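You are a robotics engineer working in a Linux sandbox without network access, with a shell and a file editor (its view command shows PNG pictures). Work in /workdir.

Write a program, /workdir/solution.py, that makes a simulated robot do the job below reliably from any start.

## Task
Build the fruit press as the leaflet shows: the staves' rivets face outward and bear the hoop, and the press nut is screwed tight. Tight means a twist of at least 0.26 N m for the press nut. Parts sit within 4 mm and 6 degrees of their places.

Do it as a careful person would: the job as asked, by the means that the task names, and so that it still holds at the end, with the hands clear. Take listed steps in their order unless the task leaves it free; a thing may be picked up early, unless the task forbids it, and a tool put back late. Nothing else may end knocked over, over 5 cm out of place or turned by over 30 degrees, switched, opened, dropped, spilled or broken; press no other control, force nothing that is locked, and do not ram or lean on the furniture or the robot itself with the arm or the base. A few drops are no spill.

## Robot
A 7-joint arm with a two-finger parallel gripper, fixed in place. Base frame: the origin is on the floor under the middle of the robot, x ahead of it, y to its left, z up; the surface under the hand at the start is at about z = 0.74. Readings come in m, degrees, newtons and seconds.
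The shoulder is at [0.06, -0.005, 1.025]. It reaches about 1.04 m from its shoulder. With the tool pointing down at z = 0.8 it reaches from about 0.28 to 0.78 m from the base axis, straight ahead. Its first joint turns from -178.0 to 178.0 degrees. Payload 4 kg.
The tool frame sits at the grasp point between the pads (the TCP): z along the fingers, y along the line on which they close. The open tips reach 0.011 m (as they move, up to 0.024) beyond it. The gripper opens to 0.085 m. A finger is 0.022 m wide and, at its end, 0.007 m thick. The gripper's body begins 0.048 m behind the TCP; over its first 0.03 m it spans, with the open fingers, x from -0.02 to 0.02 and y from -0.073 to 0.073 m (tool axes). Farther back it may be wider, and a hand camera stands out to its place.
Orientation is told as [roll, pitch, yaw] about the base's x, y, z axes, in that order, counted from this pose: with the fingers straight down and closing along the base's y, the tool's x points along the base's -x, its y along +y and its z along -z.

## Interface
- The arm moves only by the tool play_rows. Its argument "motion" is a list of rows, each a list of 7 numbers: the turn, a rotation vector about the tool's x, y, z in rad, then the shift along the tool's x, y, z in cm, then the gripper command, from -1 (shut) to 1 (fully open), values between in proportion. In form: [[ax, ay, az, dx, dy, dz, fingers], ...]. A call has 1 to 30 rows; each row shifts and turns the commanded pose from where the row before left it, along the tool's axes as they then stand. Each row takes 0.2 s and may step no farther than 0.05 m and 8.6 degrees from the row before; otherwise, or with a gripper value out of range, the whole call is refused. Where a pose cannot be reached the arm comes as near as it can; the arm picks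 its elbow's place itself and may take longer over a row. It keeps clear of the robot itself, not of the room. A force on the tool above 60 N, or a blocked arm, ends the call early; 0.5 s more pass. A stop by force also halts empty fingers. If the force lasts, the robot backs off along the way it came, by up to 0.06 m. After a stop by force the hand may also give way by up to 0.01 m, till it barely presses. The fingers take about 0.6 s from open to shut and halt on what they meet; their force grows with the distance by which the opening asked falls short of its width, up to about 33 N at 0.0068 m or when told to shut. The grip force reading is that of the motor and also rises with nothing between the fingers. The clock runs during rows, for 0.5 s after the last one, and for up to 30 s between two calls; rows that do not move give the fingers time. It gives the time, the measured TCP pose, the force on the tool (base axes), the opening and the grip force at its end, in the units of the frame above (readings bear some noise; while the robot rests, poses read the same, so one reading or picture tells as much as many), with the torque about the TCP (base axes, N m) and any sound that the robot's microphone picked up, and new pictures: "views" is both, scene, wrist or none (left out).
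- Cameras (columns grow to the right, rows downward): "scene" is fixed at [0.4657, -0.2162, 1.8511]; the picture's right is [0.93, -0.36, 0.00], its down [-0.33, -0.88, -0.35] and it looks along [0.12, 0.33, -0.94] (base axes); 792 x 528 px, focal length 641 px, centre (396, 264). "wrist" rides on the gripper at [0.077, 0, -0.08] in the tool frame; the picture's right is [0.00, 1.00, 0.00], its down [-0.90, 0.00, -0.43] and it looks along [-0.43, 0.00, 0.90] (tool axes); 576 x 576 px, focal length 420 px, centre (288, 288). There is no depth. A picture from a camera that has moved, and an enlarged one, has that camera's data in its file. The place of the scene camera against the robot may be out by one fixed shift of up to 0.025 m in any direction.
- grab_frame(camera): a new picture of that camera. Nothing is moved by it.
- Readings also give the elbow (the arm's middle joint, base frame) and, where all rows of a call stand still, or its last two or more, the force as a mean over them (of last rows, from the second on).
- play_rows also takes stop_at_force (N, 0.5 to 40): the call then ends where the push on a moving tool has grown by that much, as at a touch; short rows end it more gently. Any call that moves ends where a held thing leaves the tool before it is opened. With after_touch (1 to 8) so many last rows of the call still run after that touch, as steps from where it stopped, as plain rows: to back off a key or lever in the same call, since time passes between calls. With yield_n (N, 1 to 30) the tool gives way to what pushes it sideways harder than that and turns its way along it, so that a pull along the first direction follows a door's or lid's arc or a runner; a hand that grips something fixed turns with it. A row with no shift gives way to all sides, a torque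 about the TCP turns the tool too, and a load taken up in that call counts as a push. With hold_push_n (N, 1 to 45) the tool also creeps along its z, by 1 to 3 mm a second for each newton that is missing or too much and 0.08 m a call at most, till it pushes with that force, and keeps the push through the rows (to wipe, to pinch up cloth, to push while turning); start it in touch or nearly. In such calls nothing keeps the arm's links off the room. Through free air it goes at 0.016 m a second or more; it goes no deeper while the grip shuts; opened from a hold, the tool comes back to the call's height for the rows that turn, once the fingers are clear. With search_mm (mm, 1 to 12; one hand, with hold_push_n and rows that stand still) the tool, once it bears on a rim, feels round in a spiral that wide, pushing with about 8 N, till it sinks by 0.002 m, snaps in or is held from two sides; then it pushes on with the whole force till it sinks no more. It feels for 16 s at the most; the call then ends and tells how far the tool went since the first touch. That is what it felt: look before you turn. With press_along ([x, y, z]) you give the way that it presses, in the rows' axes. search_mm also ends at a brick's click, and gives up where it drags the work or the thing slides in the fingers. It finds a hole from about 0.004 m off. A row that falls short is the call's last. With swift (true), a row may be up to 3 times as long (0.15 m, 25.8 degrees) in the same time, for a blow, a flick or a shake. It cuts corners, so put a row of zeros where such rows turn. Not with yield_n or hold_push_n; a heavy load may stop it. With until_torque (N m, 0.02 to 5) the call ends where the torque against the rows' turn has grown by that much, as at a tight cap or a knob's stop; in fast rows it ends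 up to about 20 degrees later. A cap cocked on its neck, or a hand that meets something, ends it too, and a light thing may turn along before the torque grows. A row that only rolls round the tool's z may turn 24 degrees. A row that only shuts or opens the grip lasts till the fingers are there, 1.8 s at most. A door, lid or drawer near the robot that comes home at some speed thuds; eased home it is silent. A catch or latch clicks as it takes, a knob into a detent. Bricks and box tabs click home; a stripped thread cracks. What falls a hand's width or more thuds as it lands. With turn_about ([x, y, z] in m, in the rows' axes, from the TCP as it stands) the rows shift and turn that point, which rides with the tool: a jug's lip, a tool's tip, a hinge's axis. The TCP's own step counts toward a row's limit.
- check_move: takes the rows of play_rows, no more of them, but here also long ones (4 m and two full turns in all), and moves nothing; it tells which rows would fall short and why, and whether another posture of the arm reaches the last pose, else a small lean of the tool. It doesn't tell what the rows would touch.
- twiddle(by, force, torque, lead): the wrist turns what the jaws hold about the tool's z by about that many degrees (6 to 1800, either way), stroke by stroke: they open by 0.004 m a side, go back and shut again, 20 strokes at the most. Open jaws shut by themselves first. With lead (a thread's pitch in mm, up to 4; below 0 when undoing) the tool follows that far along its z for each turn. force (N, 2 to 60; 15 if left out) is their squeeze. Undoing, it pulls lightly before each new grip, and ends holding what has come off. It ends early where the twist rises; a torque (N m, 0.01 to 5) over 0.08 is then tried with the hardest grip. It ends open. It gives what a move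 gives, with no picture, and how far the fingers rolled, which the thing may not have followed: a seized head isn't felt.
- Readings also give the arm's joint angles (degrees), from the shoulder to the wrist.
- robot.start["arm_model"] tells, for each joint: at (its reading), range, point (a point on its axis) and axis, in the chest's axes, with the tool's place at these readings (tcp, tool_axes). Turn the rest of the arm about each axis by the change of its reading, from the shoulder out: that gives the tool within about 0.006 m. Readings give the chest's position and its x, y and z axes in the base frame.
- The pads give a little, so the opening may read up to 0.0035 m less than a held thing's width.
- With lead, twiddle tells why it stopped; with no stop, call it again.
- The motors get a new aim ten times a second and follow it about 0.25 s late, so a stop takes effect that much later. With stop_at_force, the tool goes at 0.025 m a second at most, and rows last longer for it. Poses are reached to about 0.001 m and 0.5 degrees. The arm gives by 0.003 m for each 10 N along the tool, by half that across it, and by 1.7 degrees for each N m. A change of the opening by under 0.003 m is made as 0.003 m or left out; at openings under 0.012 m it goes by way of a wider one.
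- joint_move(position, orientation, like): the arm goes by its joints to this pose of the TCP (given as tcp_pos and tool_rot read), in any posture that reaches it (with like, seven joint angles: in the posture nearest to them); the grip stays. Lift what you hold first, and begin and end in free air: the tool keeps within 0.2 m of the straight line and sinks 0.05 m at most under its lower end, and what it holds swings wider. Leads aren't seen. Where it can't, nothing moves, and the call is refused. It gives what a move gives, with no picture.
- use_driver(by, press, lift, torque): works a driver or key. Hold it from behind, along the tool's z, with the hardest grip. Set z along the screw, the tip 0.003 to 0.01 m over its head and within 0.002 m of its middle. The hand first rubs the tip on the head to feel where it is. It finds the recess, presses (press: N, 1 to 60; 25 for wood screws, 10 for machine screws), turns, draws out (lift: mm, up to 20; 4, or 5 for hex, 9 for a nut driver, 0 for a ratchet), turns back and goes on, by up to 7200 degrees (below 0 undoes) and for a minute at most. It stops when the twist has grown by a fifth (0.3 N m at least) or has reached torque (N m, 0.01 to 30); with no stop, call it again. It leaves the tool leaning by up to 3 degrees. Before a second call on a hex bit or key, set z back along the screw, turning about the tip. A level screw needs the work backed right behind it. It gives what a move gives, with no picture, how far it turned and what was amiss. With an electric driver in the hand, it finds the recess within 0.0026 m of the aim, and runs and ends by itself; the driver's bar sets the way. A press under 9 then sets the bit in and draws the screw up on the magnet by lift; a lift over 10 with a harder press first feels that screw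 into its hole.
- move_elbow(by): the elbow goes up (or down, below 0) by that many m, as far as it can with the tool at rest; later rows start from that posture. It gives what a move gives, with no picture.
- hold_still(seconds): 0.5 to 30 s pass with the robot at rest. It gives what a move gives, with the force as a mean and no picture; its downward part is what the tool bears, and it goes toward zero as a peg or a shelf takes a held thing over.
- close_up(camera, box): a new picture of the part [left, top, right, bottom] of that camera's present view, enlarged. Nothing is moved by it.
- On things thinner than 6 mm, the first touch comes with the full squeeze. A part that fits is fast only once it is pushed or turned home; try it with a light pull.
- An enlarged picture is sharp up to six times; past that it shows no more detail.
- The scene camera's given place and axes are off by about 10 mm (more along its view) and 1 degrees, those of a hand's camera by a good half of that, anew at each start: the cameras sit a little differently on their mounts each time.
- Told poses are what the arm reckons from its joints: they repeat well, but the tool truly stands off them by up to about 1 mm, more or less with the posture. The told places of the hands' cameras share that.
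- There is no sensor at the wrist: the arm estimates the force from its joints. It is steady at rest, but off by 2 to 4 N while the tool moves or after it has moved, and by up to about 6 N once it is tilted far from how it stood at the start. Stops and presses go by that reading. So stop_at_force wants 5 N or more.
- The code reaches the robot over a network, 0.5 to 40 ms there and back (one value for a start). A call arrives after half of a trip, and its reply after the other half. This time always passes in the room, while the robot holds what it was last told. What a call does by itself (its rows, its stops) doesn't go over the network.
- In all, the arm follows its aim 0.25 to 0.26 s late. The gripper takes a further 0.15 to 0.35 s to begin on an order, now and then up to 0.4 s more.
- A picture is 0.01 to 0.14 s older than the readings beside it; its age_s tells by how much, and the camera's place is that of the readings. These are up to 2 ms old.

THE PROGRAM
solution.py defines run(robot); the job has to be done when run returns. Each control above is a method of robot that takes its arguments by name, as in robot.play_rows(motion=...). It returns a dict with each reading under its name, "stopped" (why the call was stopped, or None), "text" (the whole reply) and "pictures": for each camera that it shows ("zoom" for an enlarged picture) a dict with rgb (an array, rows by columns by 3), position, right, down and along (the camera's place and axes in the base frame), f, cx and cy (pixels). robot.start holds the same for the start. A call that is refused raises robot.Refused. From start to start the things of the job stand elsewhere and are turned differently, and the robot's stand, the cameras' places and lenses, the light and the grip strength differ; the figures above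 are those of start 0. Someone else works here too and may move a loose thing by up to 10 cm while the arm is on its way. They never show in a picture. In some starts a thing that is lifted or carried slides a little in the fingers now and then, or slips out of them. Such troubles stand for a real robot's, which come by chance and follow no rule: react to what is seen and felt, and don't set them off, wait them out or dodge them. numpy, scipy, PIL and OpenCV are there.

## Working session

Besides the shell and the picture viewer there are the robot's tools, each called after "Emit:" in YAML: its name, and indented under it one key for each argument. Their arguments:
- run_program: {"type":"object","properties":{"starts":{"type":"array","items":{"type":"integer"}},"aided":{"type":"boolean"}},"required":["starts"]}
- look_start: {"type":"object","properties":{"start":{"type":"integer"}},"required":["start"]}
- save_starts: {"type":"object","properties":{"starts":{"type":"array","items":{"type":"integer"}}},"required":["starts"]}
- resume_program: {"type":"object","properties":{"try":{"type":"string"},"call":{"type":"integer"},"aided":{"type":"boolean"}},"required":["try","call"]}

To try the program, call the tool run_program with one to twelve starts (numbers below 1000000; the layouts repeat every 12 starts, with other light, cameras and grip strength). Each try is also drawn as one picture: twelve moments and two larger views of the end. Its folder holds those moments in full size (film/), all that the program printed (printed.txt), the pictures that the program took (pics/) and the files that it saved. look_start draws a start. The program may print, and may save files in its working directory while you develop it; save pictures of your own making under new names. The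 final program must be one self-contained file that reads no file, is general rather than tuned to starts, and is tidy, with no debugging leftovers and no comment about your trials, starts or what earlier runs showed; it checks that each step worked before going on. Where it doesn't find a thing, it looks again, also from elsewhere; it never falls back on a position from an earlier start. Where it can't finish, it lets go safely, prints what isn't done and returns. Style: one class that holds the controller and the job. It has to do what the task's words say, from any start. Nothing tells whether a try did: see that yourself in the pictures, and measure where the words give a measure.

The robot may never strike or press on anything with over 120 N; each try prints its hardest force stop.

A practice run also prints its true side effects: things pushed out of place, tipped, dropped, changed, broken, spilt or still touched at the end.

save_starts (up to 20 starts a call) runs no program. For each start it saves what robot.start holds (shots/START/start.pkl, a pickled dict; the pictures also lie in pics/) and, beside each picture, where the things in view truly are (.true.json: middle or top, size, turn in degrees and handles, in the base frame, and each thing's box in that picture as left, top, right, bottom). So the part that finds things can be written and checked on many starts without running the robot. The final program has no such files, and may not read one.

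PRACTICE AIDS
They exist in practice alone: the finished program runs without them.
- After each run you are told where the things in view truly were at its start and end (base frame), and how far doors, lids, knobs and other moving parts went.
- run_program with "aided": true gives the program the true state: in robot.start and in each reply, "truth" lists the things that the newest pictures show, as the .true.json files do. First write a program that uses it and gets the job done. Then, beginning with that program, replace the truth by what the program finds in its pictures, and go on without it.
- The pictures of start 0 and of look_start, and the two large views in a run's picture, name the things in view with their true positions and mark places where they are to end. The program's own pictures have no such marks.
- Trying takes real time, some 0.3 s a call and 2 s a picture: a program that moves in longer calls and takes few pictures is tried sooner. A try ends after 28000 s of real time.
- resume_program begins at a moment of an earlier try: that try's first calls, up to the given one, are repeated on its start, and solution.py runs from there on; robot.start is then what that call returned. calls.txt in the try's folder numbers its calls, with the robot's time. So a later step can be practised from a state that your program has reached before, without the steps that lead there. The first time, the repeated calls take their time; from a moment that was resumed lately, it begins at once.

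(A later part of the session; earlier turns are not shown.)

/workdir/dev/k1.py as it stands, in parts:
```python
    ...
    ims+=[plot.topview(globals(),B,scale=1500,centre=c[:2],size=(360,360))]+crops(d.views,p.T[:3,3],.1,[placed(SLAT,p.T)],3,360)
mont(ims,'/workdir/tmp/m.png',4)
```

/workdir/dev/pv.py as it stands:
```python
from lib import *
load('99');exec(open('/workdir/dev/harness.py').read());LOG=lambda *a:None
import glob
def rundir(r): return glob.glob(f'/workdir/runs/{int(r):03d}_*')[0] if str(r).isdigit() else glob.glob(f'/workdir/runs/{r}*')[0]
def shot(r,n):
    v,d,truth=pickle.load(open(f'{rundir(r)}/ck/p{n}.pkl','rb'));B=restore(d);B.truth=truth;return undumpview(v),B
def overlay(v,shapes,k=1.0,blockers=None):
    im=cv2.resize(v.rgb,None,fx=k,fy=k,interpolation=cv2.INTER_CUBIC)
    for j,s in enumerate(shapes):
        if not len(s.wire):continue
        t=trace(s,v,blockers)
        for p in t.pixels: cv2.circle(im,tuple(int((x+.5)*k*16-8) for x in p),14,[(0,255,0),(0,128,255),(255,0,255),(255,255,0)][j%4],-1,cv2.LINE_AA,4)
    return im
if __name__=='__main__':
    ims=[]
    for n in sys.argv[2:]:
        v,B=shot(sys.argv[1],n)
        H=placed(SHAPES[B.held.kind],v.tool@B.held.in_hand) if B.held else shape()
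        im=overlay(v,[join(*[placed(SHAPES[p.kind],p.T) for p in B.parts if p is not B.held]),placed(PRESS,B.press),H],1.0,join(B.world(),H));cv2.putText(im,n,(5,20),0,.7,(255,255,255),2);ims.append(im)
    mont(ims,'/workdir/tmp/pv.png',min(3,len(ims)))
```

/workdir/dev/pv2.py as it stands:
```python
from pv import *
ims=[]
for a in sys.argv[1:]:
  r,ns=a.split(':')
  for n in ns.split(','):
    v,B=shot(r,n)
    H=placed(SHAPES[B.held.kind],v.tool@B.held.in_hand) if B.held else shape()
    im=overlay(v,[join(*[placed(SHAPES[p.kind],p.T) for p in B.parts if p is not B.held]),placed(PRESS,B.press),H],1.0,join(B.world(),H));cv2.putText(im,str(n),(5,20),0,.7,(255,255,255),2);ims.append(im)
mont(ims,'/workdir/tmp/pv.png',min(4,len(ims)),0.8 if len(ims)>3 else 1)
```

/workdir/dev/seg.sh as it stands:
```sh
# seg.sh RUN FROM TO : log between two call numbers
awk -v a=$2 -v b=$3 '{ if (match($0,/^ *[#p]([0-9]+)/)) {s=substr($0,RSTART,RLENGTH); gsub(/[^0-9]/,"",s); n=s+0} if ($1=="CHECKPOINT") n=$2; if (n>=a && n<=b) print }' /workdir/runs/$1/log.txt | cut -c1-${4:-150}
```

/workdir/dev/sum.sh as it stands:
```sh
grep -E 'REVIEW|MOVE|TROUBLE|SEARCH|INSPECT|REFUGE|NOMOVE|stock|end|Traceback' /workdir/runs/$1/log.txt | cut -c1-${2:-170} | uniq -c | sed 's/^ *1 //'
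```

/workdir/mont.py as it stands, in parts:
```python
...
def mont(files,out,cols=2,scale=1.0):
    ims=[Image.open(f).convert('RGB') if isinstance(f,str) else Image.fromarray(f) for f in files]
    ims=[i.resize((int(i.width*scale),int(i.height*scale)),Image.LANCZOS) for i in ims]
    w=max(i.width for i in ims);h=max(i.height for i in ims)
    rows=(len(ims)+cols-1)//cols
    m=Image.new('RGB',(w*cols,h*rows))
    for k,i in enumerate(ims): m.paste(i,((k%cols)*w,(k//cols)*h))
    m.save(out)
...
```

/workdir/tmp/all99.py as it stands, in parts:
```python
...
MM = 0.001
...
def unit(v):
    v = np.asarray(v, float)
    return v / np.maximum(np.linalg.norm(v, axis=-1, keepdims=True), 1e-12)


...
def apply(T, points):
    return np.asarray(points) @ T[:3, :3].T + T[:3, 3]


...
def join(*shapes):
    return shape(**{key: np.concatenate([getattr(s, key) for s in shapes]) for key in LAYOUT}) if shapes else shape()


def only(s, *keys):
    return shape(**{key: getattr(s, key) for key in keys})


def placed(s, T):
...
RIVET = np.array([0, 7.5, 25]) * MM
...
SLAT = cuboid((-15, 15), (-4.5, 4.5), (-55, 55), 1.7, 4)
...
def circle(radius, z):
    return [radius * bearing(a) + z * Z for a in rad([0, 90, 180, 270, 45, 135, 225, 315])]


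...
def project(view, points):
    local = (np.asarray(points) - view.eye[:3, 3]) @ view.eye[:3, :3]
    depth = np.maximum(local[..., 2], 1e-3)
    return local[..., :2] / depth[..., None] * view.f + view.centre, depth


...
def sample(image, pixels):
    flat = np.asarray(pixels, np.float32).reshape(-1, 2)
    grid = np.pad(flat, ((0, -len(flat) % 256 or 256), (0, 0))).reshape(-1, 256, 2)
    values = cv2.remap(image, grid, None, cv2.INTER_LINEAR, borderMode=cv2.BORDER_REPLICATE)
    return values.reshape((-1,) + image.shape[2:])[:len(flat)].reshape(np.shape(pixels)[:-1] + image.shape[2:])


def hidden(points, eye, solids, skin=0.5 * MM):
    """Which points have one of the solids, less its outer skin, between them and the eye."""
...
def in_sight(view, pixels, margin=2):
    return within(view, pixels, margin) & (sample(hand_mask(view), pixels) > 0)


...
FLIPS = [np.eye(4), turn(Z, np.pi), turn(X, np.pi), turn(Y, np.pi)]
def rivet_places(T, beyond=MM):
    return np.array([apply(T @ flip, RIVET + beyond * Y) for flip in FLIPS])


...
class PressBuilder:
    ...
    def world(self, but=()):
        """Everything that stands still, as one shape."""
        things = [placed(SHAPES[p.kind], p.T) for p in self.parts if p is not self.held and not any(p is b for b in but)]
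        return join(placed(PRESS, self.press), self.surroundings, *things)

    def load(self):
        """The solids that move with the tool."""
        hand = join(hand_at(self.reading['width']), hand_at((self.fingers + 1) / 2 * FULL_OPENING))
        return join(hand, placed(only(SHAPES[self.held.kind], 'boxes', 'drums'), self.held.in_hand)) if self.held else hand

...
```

```bash
cd /workdir/dev; cat > r4.py <<'E'
from pv import *
import itertools as it
def feats(T,view,known):
    slat=placed(only(SLAT,'boxes'),T);solids=join(only(known,'boxes','drums'),slat);eye=view.eye[:3,3]
    heads=rivet_places(T);pixels,depth=project(view,heads)
    seen=in_sight(view,pixels)&~hidden(heads,eye,solids,-1.5*MM)
    on_wood=hidden(heads+0.03*unit(heads-eye),eye,slat,1.5*MM)
    offs=np.array([(0,0,0),(1.3,0,0),(-1.3,0,0),(0,0,1.3),(0,0,-1.3),(0,1,0),(0,-1,0),(0,0,9),(0,0,-9),(0,0,13),(0,0,-13),(9,0,0),(-9,0,0)])*MM
    P=np.array([apply(T@F,RIVET+MM*Y+offs) for F in FLIPS]);px=project(view,P)[0]
    col=sample(view.light,px)-view.grey
    face=np.array([unit(eye-h)@(T@F)[:3,1] for h,F in zip(heads,FLIPS)]);along=np.abs(unit(eye-heads)@T[:3,2])
    return seen,on_wood,depth,col,face,along,pixels
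out=[]
for a in sys.argv[1:]:
  rows=pickle.load(open(f'/workdir/tmp/riv_{a}.pkl','rb'))
  for (r,n),g in it.groupby(rows,lambda x:x[:2]):
    v,B=shot(r,n)
    for _,_,i,k,fitted in g:
        p=B.parts[i];seen,ow,dep,col,face,along,px=feats(p.T,v,B.world([p]))
        for j in np.flatnonzero(seen): out.append(dict(r=r,n=n,i=i,true=j==k,fitted=fitted,ow=ow[j],dep=dep[j],col=col[j],face=face[j],along=along[j],px=px[j],same_face=(j in(0,3))==(k in (0,3))))
pickle.dump(out,open(f'/workdir/tmp/rivf_{sys.argv[1]}.pkl','wb'));print(len(out))
E
export OMP_NUM_THREADS=1; python3 r4.py 022_start22 & python3 r4.py 022_start16; wait
cat > r5.py <<'E'
import pickle,numpy as np,glob
D=sum([pickle.load(open(f,'rb')) for f in glob.glob('/workdir/tmp/rivf_*.pkl')],[])
A={k:np.array([d[k] for d in D]) for k in D[0]}
col=A['col'];true=A['true']
def hist(name,e):
    b=[-2,-1,-.3,-.01,.01,.3,.7,2]
    for lab,m in (('true',true),('false',~true)):
        print(f'{name:10}{lab:6}',*[np.histogram(e[m&c],b)[0] for c in (A['ow']&~A['fitted'],~A['ow']&~A['fitted'],A['fitted'])])
def dark(c): return np.minimum((-.5-c[...,1])/.25,(.2-c[...,0]+c[...,1])/.1)
if __name__=='__main__':
    hist('old',np.clip(dark(col[:,0]),-1.5,A['ow']*1.))
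    for nm,d,g in (('c',dark(col[:,0]),col[:,0,1]),('max',dark(col[:,:7]).max(1),col[:,:7,1].min(1))):
        for fn,fl in (('9',col[:,7:9,1].min(1)),('9/13',np.maximum(col[:,7:9,1],col[:,9:11,1]).min(1))):
            hist(nm+fn,np.clip(d,-1.5,np.clip((fl-g-.25)/.35,0,1)))
E
python3 r5.py
```

```text
2843
4944
old       true   [  0   1  16   1  26  30 234] [  2   2   1 422   0   0   0] [  2  12   7 175   2  16 401]
old       false  [3359  171   72    3   44   56   21] [280 147  92 726   0   0   0] [236 655 121 256  65  70  63]
c9        true   [  0   1  16  72  27  35 157] [  2   2   1 250  20  26 126] [  2  12   7 138  16  53 387]
c9        false  [3359  171   72   96   19    5    4] [280 147  92 625  39  40  22] [236 655 121 445   4   2   3]
c9/13     true   [  0   1  16  33  29  40 189] [  2   2   1 239  23  27 133] [  2  12   7  98  12  37 447]
c9/13     false  [3359  171   72   91   22    6    5] [280 147  92 607  46  48  25] [236 655 121 443   5   3   3]
max9      true   [  0   1   8  70  15  25 189] [  0   2   2 218  21  24 160] [  0   2  11 129  12  25 436]
max9      false  [3330  141   63  113   24   27   28] [192 140  79 656  47  38  93] [158 576 133 574   5  11   9]
max9/13   true   [  0   1   8  27  17  28 227] [  0   2   2 208  16  31 168] [  0   2  11  90  12  15 485]
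max9/13   false  [3330  141   63   97   30   35   30] [192 140  79 635  47  49 103] [158 576 133 562   6  17  14]
```

```bash
cd /workdir/dev; cat > r6.py <<'E'
from pv import *
from r5 import *
d,g=dark(col[:,0]),col[:,0,1];fl=np.maximum(col[:,7:9,1],col[:,9:11,1]).min(1)
e=np.clip(d,-1.5,np.clip((fl-g-.25)/.35,0,1))
rng=np.random.default_rng(0);ims=[]
for m,cnt in ((~true&(e>.3)&~A['ow'],20),(~true&(e>.3)&A['ow'],10),(true&(e<-.1),10),(true&(np.abs(e)<.1)&(A['along']<.85),10)):
  for i in rng.choice(np.flatnonzero(m),cnt,replace=False):
    v,B=shot(A['r'][i],A['n'][i]);k=160/(0.07*v.f/A['dep'][i]);px=A['px'][i]
    im=cv2.warpAffine(v.rgb,np.array([[k,0,80-k*px[0]],[0,k,80-k*px[1]]]),(160,160),flags=cv2.INTER_CUBIC)
    cv2.circle(im,(80,80),10,(0,255,0),1);cv2.putText(im,f"{e[i]:.1f} a{A['along'][i]:.2f} f{A['face'][i]:.1f}",(2,12),0,.42,(0,255,255),1);ims.append(im)
mont(ims,'/workdir/tmp/m.png',10)
E
python3 r6.py
```

```text
(no output)
```

View /workdir/tmp/m.png

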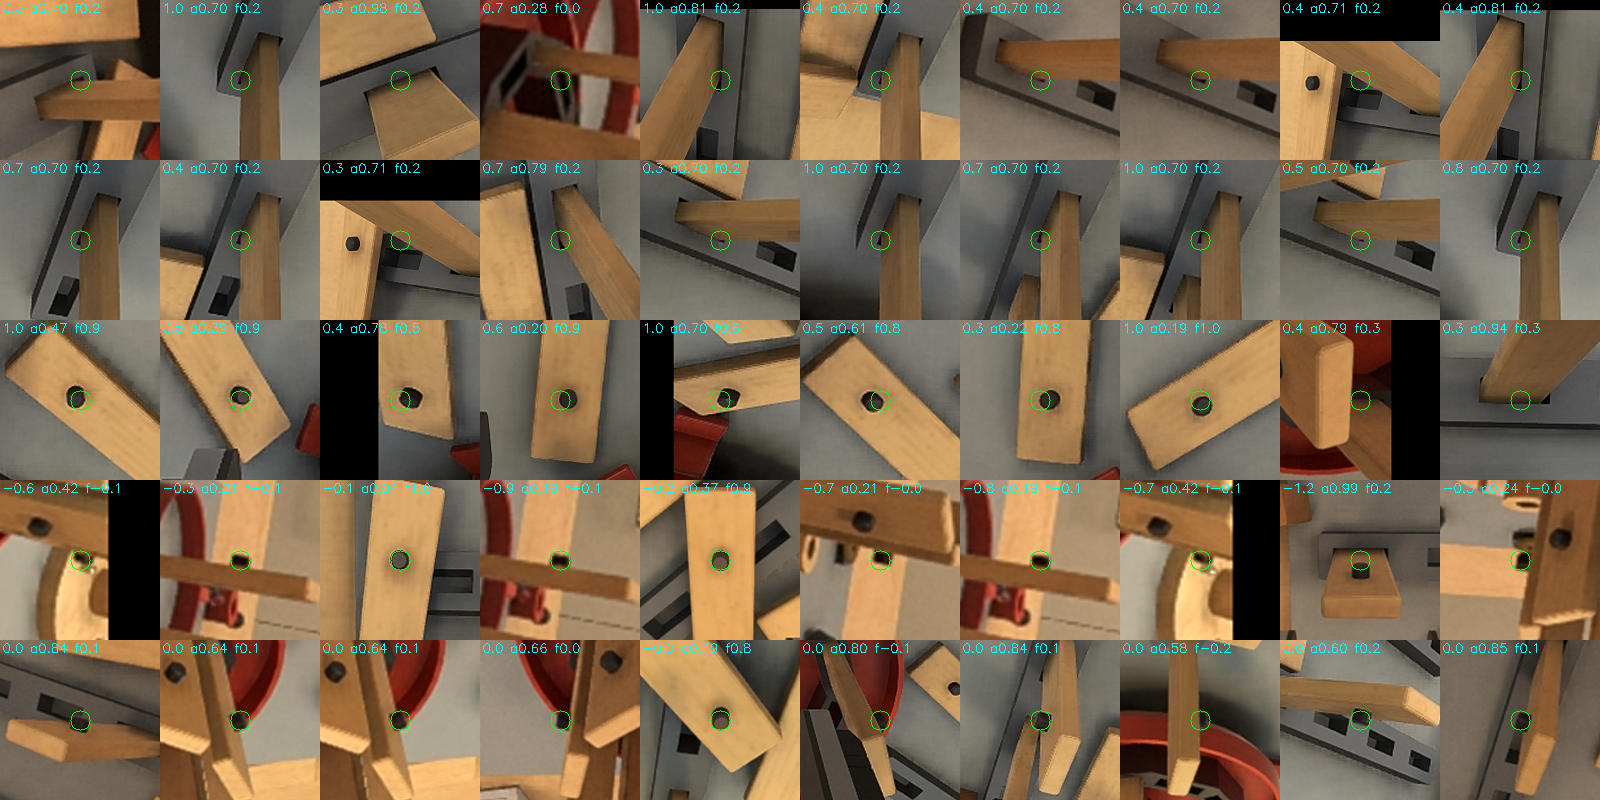

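```bash
cd /workdir/dev; cat > r7.py <<'E'
from r5 import *
fl=np.maximum(col[:,7:9,1],col[:,9:11,1]).min(1)
for nm,d,g in (('c',dark(col[:,0]),col[:,0,1]),('max',dark(col[:,:5]).max(1),col[:,:5,1].min(1))):
    for t in (-.6,-.45,-.3):
        hist(nm+str(t),np.clip(d,-1.5,np.clip(np.minimum((fl-g-.25)/.35,(fl-t)/.15),0,1)))
    warm=np.maximum(col[:,7:9,0]-col[:,7:9,2],col[:,9:11,0]-col[:,9:11,2]).min(1)
    hist(nm+'w',np.clip(d,-1.5,np.clip(np.minimum((fl-g-.25)/.35,np.maximum((fl+.35)/.15,A['ow'])),0,1)))
    R=np.maximum(col[:,7:9,0],col[:,9:11,0]).min(1)
    for t in (-.45,-.3): hist(nm+'R'+str(t),np.clip(d,-1.5,np.clip(np.minimum((fl-g-.25)/.35,(R-t)/.15),0,1)))
E
python3 r7.py
```

```text
c-0.6     true   [  0   1  16  38  26  46 181] [  2   2   1 273  15  18 116] [  2  12   7 113   8  35 438]
c-0.6     false  [3359  171   72   97   17    5    5] [280 147  92 685  20  17   4] [236 655 121 448   4   1   1]
c-0.45    true   [  0   1  16  50  40  45 156] [  2   2   1 292  13  21  96] [  2  12   7 141  45 125 283]
c-0.45    false  [3359  171   72  100   14    5    5] [280 147  92 720   3   1   2] [236 655 121 452   1   0   1]
c-0.3     true   [  0   1  16  83  31  36 141] [  2   2   1 328  12  16  66] [  2  12   7 395  69  61  69]
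c-0.3     false  [3359  171   72  100   14    5    5] [280 147  92 723   1   0   2] [236 655 121 453   0   0   1]
cw        true   [  0   1  16  33  29  40 189] [  2   2   1 312  18  19  73] [  2  12   7 124  13  45 412]
cw        false  [3359  171   72   91   22    6    5] [280 147  92 723   1   0   2] [236 655 121 448   4   1   1]
cR-0.45   true   [  0   1  16  37  27  39 188] [  2   2   1 277  10  24 111] [  2  12   7 100  12  38 444]
cR-0.45   false  [3359  171   72  100   14    5    5] [280 147  92 719   3   2   2] [236 655 121 448   4   1   1]
cR-0.3    true   [  0   1  16  43  32  46 170] [  2   2   1 305  12  17  88] [  2  12   7 112  16  51 415]
cR-0.3    false  [3359  171   72  100   14    5    5] [280 147  92 723   1   0   2] [236 655 121 448   4   1   1]
max-0.6   true   [  0   1   8  38  12  33 216] [  2   2   0 272   9  14 128] [  0   2  11 113  10  15 464]
max-0.6   false  [3337  142   62  111   18   27   29] [241 136  87 723  30  22   6] [197 601 139 523   0   4   2]
max-0.45  true   [  0   1   8  50  26  38 185] [  2   2   0 293  10  19 101] [  0   2  11 144  46 116 296]
max-0.45  false  [3337  142   62  118   12   26   29] [241 136  87 772   3   4   2] [197 601 139 527   1   0   1]
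max-0.3   true   [  0   1   8  83  17  29 170] [  2   2   0 329  10  13  71] [  0   2  11 398  72  61  71]
max-0.3   false  [3337  142   62  119   11   26   29] [241 136  87 777   0   2   2] [197 601 139 528   0   0   1]
maxw      true   [  0   1   8  31  14  29 225] [  2   2   0 313  15  17  78] [  0   2  11 127  14  23 438]
maxw      false  [3337  142   62  101   23   32   29] [241 136  87 776   1   2   2] [197 601 139 522   1   3   3]
maxR-0.45 true   [  0   1   8  37  13  25 224] [  2   2   0 276   8  18 121] [  0   2  11  97  13  20 472]
maxR-0.45 false  [3337  142   62  117   11   28   29] [241 136  87 769   3   6   3] [197 601 139 523   0   3   3]
maxR-0.3  true   [  0   1   8  43  18  37 201] [  2   2   0 305  10  12  96] [  0   2  11 109  20  32 441]
maxR-0.3  false  [3337  142   62  118   11   27   29] [241 136  87 776   1   2   2] [197 601 139 523   1   4   1]
```

```bash
cd /workdir; sh dev/sum.sh 022_start22 160 | tail -22; grep -B12 -A3 'did not close on the hoop' runs/022_start22/log.txt | cut -c1-170; grep -A14 SCREW runs/022_start16/log.txt | tail -42 | cut -c1-140; sh dev/seg.sh 022_start16 150 162
```

```text
INSPECT [ 1.4 -5.  -5.   0.3] [-384.8, 5.2, -3.0]
MOVE stave>rack firm c1.9 w9 g7 l15/15 sure False to [-217.0, 5.0, -3.0] from [-384.9, 5.5, -2.9]
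INSPECT [ 2.7 -5.  -5.   0.2] [-216.3, 4.7, -3.0]
MOVE stave>rack firm c1.9 w9 g7 l15/15 sure False to [-385.0, 5.0, -3.0] from [-216.6, 4.7, -2.9]
MOVE stave>press firm c1.8 w9 g7 l15/15 sure True to [-36.1, 49.8, 33.0] from [-384.0, 5.8, -3.0]
REVIEW [('st', 0.6, 1, 5.0, 0.4, 0.4), ('dr', 0.74, 1, 0.0, 1.3, 0.4), ('st', 0.61, 1, 6.0, 0.4, 0.8), ('st', 0.61, 1, 9.9, 0.6, 0.4), ('st', 0.63, 1, 8.4, 0.5,
INSPECT [ 5. -5. -1.  3.] [0.1, 62.0, 32.5]
MOVE stave>rack firm c2.6 w9 g7 l30/30 sure False to [-161.0, 5.0, -3.0] from [0.1, 61.8, 32.6]
MOVE stave>press firm c2.0 w9 g7 l15/15 sure True to [0.0, 61.5, 33.0] from [-160.9, 5.1, -3.0]
REVIEW [('st', 0.6, 1, 3.8, 0.6, 0.5), ('dr', 0.73, 1, 0.0, 1.0, 0.0), ('st', 0.6, 1, 8.0, 0.2, 0.5), ('st', 0.64, 1, 9.9, 0.5, 0.5), ('st', 0.61, 1, 9.2, 0.7, 
MOVE hoop>press firm c1.2 w12 g7 l15/15 sure True to [0.0, 0.0, 70.5] from [269.6, 65.7, -48.0]
TROUBLE 2678 RuntimeError('the fingers did not close on the hoop as they should')
SEARCH hoop 0 [269.9, 65.8, -48.7]
  stock s2696 6 views; new [('hoop', 0.69, [202, 81, -49], 1, 0)] lacking {}
MOVE hoop>press firm c1.8 w12 g7 l0/0 sure True to [0.0, 0.0, 70.5] from [202.0, 80.7, -49.3]
MOVE plate>press firm c1.2 w32 g7 l30/30 sure True to [0.0, 0.0, 79.0] from [189.6, -80.2, -41.0]
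MOVE block>press firm c0.8 w54 g7 l15/15 sure True to [1.3, -31.8, 93.0] from [-305.3, -131.6, -39.4]
MOVE block>press firm c1.0 w54 g7 l20/15 sure True to [-1.1, 32.2, 93.0] from [-446.8, 32.7, -43.7]
MOVE thrust disc>press firm c1.1 w58 g7 l3/15 sure True to [0.0, 0.0, 117.0] from [331.2, -173.9, -54.1]
MOVE washer>press firm c2.8 w36 g7 l15/15 sure True to [-0.0, -0.0, 129.5] from [377.4, -75.5, -48.7]
MOVE press nut>press firm c1.9 w32 g7 l29/30 sure True to [0.0, 0.0, 152.7] from [446.9, 61.5, -53.9]
CHECKPOINT 2965 end clock 4211.6 real 4490 cpu 367 rss 582 {'play': 3325, 'hold': 421, 'grab': 321, 'clos': 3}
REVIEW [('st', 0.6, 1, 3.8, 0.6, 0.5), ('dr', 0.73, 1, 0.0, 1.0, 0.0), ('st', 0.6, 1, 8.0, 0.2, 0.5), ('st', 0.64, 1, 9.9, 0.5, 0.5), ('st', 0.61, 1, 9.2, 0.7, 0.6), ('st
CHECKPOINT 2668  clock 3737.7 real 3880 cpu 345 rss 582 {'play': 2790, 'hold': 391, 'grab': 299, 'clos': 3}
MOVE hoop>press firm c1.2 w12 g7 l15/15 sure True to [0.0, 0.0, 70.5] from [269.6, 65.7, -48.0]
   #2669 r8  t3741.8 F[-1.0, -0.3, 0.7] Mz0.04 w26.1 z0.847  
  p2671 confirm hoop credit 0.74 [-0.2, 0.0, -0.1] [0.1, -0.3, -0.7] 
   #2672 r3  t3744.0 F[-0.4, -0.4, 1.0] Mz0.08 w26.1 z0.8072  
   #2673 r5 stop_a=8 t3745.6 F[-2.0, 0.5, 0.1] Mz0.18 w26.1 z0.7854  
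   #2674 r4 stop_a=6 t3746.9 F[-1.9, 0.3, 0.4] Mz0.28 w26.1 z0.7791  
   #2675 r1  t3748.2 F[-1.9, 0.3, 0.4] Mz0.28 w0.0 z0.7791  
   #2676 r1  t3749.4 F[-1.9, 0.3, 0.4] Mz0.28 w26.1 z0.7792  
   #2677 r3  t3750.5 F[-0.3, 0.5, 0.3] Mz0.03 w26.1 z0.7985  
   #2678 r2  t3751.5 F[-0.6, 0.4, -0.3] Mz0.05 w26.1 z0.8465  
TROUBLE 2678 RuntimeError('the fingers did not close on the hoop as they should')
CHECKPOINT 2678  clock 3751.5 real 3890 cpu 345 rss 582 {'play': 2798, 'hold': 392, 'grab': 300, 'clos': 3}
SEARCH hoop 0 [269.9, 65.8, -48.7]
   #2679 r11  t3754.3 F[-1.4, 0.8, 1.4] Mz0.05 w26.1 z0.9777  
   #2639 r25  t3758.0 F[1.2, 0.4, -1.1] Mz-0.01 w46.0 z1.0293  
  p2641 confirm press nut credit 0.82 [0.0, -0.0, 0.4] [0.2, -0.1, 0.2] 
   #2642 r2  t3759.9 F[0.1, -0.7, -1.2] Mz0.02 w46.0 z0.9964  
   #2643 r5 stop_a=8 t3761.4 F[2.2, 1.7, -3.3] Mz0.01 w46.0 z0.9762  
   #2644 r5 stop_a=6 t3763.0 F[1.9, 1.3, -2.9] Mz0.1 w46.0 z0.9673  
   #2645 r1  t3764.6 F[1.3, -1.2, -2.9] Mz0.1 w31.9 z0.9676  
   #2646 r30 hold_p=8 until_=0.55 t3771.1 F[-2.6, -0.7, 9.4] Mz0.04 w31.9 z0.9664  
   #2647 r1  t3772.4 F[1.4, 1.3, -1.7] Mz-0.13 w40.7 z0.9665  
   #2648 r3  t3773.5 F[-0.2, 1.1, -1.6] Mz-0.05 w40.7 z0.98  
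   #2649 r2  t3774.4 F[1.5, 0.4, 0.1] Mz-0.01 w40.7 z1.03  
CHECKPOINT 2649  clock 3774.4 real 4252 cpu 367 rss 576 {'play': 3217, 'hold': 354, 'grab': 303, 'clos': 3}
SCREW 141.4
   #2650 r25  t3780.0 F[2.3, 1.2, -1.8] Mz0.07 w46.0 z1.026  
  p2652 confirm press nut credit 0.84 [0.0, -0.0, -0.2] [0.1, -0.0, 0.0] 
   #2653 r2  t3781.9 F[3.1, 0.6, -3.0] Mz0.14 w46.0 z0.9962  
   #2654 r5 stop_a=8 t3783.4 F[2.6, 0.2, -0.6] Mz0.07 w46.0 z0.9752  
   #2655 r5 stop_a=6 t3784.9 F[0.9, -0.1, -3.2] Mz0.05 w46.0 z0.9666  
   #2656 r1  t3786.7 F[0.5, -0.4, -1.9] Mz-0.07 w31.9 z0.9666  
   #2657 r30 hold_p=8 until_=0.55 t3789.0 F[-0.7, 1.1, -0.1] Mz-0.22 w31.3 z0.9652 stopped in row 6: the torque grew by the amount asked; th
   #2659 r2  t3790.9 F[1.9, 1.2, -2.4] Mz0.62 w31.5 z0.9652  
   hold Mz 0.51
   #2661 r2  t3792.8 F[1.6, 0.7, -4.2] Mz0.47 w31.5 z0.9652  
   #2663 r2  t3794.7 F[-1.2, -0.3, -2.6] Mz0.57 w31.5 z0.9652  
   #2665 r2  t3796.6 F[1.1, -0.7, -1.7] Mz0.41 w31.9 z0.9651  
   #2667 r2  t3798.5 F[0.2, 0.4, -2.8] Mz0.3 w31.9 z0.9651  
   #2669 r2  t3800.4 F[2.3, 1.9, -1.4] Mz0.24 w31.5 z0.965  
--
SCREW 139.8
   #2681 r4  t3812.7 F[2.2, -0.8, -2.5] Mz0.0 w46.0 z1.0361  
  p2683 confirm press nut credit 0.61 [-0.0, 0.0, -1.3] [0.2, -0.0, 0.2] 
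   #2684 r2  t3814.6 F[0.6, 1.1, -0.7] Mz0.08 w46.0 z0.9957  
   #2685 r5 stop_a=8 t3816.1 F[2.7, 0.8, -2.6] Mz0.12 w46.0 z0.9747  
   #2686 r5 stop_a=6 t3817.6 F[0.7, 1.4, -4.3] Mz0.1 w46.0 z0.966  
   #2687 r1  t3819.2 F[2.2, -0.1, -4.6] Mz0.42 w31.9 z0.966  
   #2688 r30 hold_p=8 until_=0.55 t3820.1 F[4.5, -1.1, -2.1] Mz-0.07 w31.5 z0.966 stopped in row 2: the torque grew by the amount asked; the
   #2690 r2  t3822.0 F[2.0, -0.9, -2.4] Mz0.78 w31.5 z0.966  
   hold Mz 0.62
   #2692 r2  t3823.9 F[0.6, -1.5, -2.3] Mz1.25 w31.9 z0.9665  
   hold Mz 1.01
   #2694 r1  t3825.8 F[0.4, -1.2, -2.5] Mz0.05 w41.2 z0.9666  
   #2695 r3  t3827.1 F[1.2, 1.4, -2.3] Mz-0.01 w41.2 z0.9867  
   #2696 r2  t3827.9 F[2.1, 0.1, -3.8] Mz0.09 w41.2 z1.0365  
  p151 hold credit 0.89 [-0.1, -0.1, -0.0] [-0.0, -0.0, -0.1]
  p151 sight [0.5, 0.0, -0.0]
   #152 r2 stop_a=6 t228.3 F[0.6, 0.2, 0.2] Mz0.23 w8.8 z0.935  
  bring 26.5 -> [-0.1, 0.1, 0.0] [0.1, 0.5, 26.5]
   #153 r2 stop_a=6 t229.2 F[-0.4, 0.8, 0.4] Mz0.21 w8.8 z0.9326  
  bring 24.0 -> [0.1, 0.0, -0.0] [-0.0, 0.0, 24.1]
   #154 r12 stop_a=6 t232.2 F[1.2, 0.4, -0.2] Mz0.06 w8.8 z0.9218  
  bring 13.0 -> [0.1, -0.1, 0.0] [-0.6, -0.2, 13.3]
   #155 r2 stop_a=10 t233.1 F[0.5, 1.2, -1.6] Mz0.17 w8.8 z0.9125  
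  bring 4.0 -> [0.1, -0.1, -0.1] [0.2, -0.2, 4.0]
   #156 r12 stop_a=7 t235.4 F[1.8, -0.2, -0.4] Mz0.06 w8.8 z0.9086 stopped in row 9: the force on the tool changed by as much as was aske 
  bring -7.0 -> [-0.1, 0.1, -0.1] [0.4, -0.4, 0.1]
   #157 r1  t236.3 F[1.7, -0.6, -0.7] Mz0.04 w17.6 z0.9086  
   #158 r3  t237.4 F[1.5, 0.5, 1.3] Mz0.07 w17.6 z0.9282  
   #159 r2  t238.4 F[-0.7, 1.9, -1.0] Mz0.24 w17.6 z0.9763  
  p161 confirm stave credit 0.29 [0.0, 0.0, 0.0] [0.0, 0.0, 0.0] [ 2.4 -5.  -4.3 -0.5]
TROUBLE 161 RuntimeError('the stave is not where it was')
CHECKPOINT 161  clock 239.4 real 225 cpu 64 rss 576 {'play': 121, 'hold': 17, 'grab': 18, 'clos': 3}
SEARCH stave 0 [-36.1, -49.8, 33.0]
   #162 r10  t242.1 F[-0.7, 1.3, -0.5] Mz0.08 w17.6 z1.0036  
```

```bash
cd /workdir; sh dev/seg.sh 022_start16 2656 2700 230; cd dev;  python3 pv2.py 022_start16:2652,2683,2699,161 022_start22:272
```

```text
   #2656 r1  t3786.7 F[0.5, -0.4, -1.9] Mz-0.07 w31.9 z0.9666  
   #2657 r30 hold_p=8 until_=0.55 t3789.0 F[-0.7, 1.1, -0.1] Mz-0.22 w31.3 z0.9652 stopped in row 6: the torque grew by the amount asked; the commanded p 
   #2659 r2  t3790.9 F[1.9, 1.2, -2.4] Mz0.62 w31.5 z0.9652  
   hold Mz 0.51
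   #2661 r2  t3792.8 F[1.6, 0.7, -4.2] Mz0.47 w31.5 z0.9652  
   #2663 r2  t3794.7 F[-1.2, -0.3, -2.6] Mz0.57 w31.5 z0.9652  
   #2665 r2  t3796.6 F[1.1, -0.7, -1.7] Mz0.41 w31.9 z0.9651  
   #2667 r2  t3798.5 F[0.2, 0.4, -2.8] Mz0.3 w31.9 z0.9651  
   #2669 r2  t3800.4 F[2.3, 1.9, -1.4] Mz0.24 w31.5 z0.965  
   #2671 r2  t3802.3 F[1.3, 1.6, -2.7] Mz0.27 w31.3 z0.9651  
   #2673 r2  t3804.3 F[4.0, 0.8, -2.3] Mz0.51 w31.5 z0.9651  
   #2675 r2  t3806.2 F[4.0, 0.4, -2.5] Mz0.39 w31.5 z0.965  
   #2677 r2  t3808.1 F[-0.5, 1.5, -0.4] Mz0.69 w31.9 z0.965  
   #2678 r1  t3809.2 F[0.9, 0.3, -1.3] Mz-0.01 w40.7 z0.9653  
   #2679 r3  t3810.4 F[1.0, 2.6, -1.4] Mz-0.01 w40.7 z0.9859  
   #2680 r2  t3811.3 F[2.1, 0.6, -4.3] Mz-0.02 w40.7 z1.0355  
CHECKPOINT 2680  clock 3811.3 real 4349 cpu 368 rss 576 {'play': 3273, 'hold': 394, 'grab': 304, 'clos': 3}
SCREW 139.8
   #2681 r4  t3812.7 F[2.2, -0.8, -2.5] Mz0.0 w46.0 z1.0361  
  p2683 confirm press nut credit 0.61 [-0.0, 0.0, -1.3] [0.2, -0.0, 0.2] 
   #2684 r2  t3814.6 F[0.6, 1.1, -0.7] Mz0.08 w46.0 z0.9957  
   #2685 r5 stop_a=8 t3816.1 F[2.7, 0.8, -2.6] Mz0.12 w46.0 z0.9747  
   #2686 r5 stop_a=6 t3817.6 F[0.7, 1.4, -4.3] Mz0.1 w46.0 z0.966  
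   #2687 r1  t3819.2 F[2.2, -0.1, -4.6] Mz0.42 w31.9 z0.966  
   #2688 r30 hold_p=8 until_=0.55 t3820.1 F[4.5, -1.1, -2.1] Mz-0.07 w31.5 z0.966 stopped in row 2: the torque grew by the amount asked; the commanded p 
   #2690 r2  t3822.0 F[2.0, -0.9, -2.4] Mz0.78 w31.5 z0.966  
   hold Mz 0.62
   #2692 r2  t3823.9 F[0.6, -1.5, -2.3] Mz1.25 w31.9 z0.9665  
   hold Mz 1.01
   #2694 r1  t3825.8 F[0.4, -1.2, -2.5] Mz0.05 w41.2 z0.9666  
   #2695 r3  t3827.1 F[1.2, 1.4, -2.3] Mz-0.01 w41.2 z0.9867  
   #2696 r2  t3827.9 F[2.1, 0.1, -3.8] Mz0.09 w41.2 z1.0365  
CHECKPOINT 2696  clock 3827.9 real 4380 cpu 368 rss 576 {'play': 3293, 'hold': 405, 'grab': 305, 'clos': 3}
   #2697 r4  t3829.6 F[1.5, -1.9, -1.2] Mz-0.02 w41.2 z1.0728  
   #2700 r6  t3832.3 F[0.9, -0.8, -0.9] Mz0.09 w41.2 z1.0438  
```

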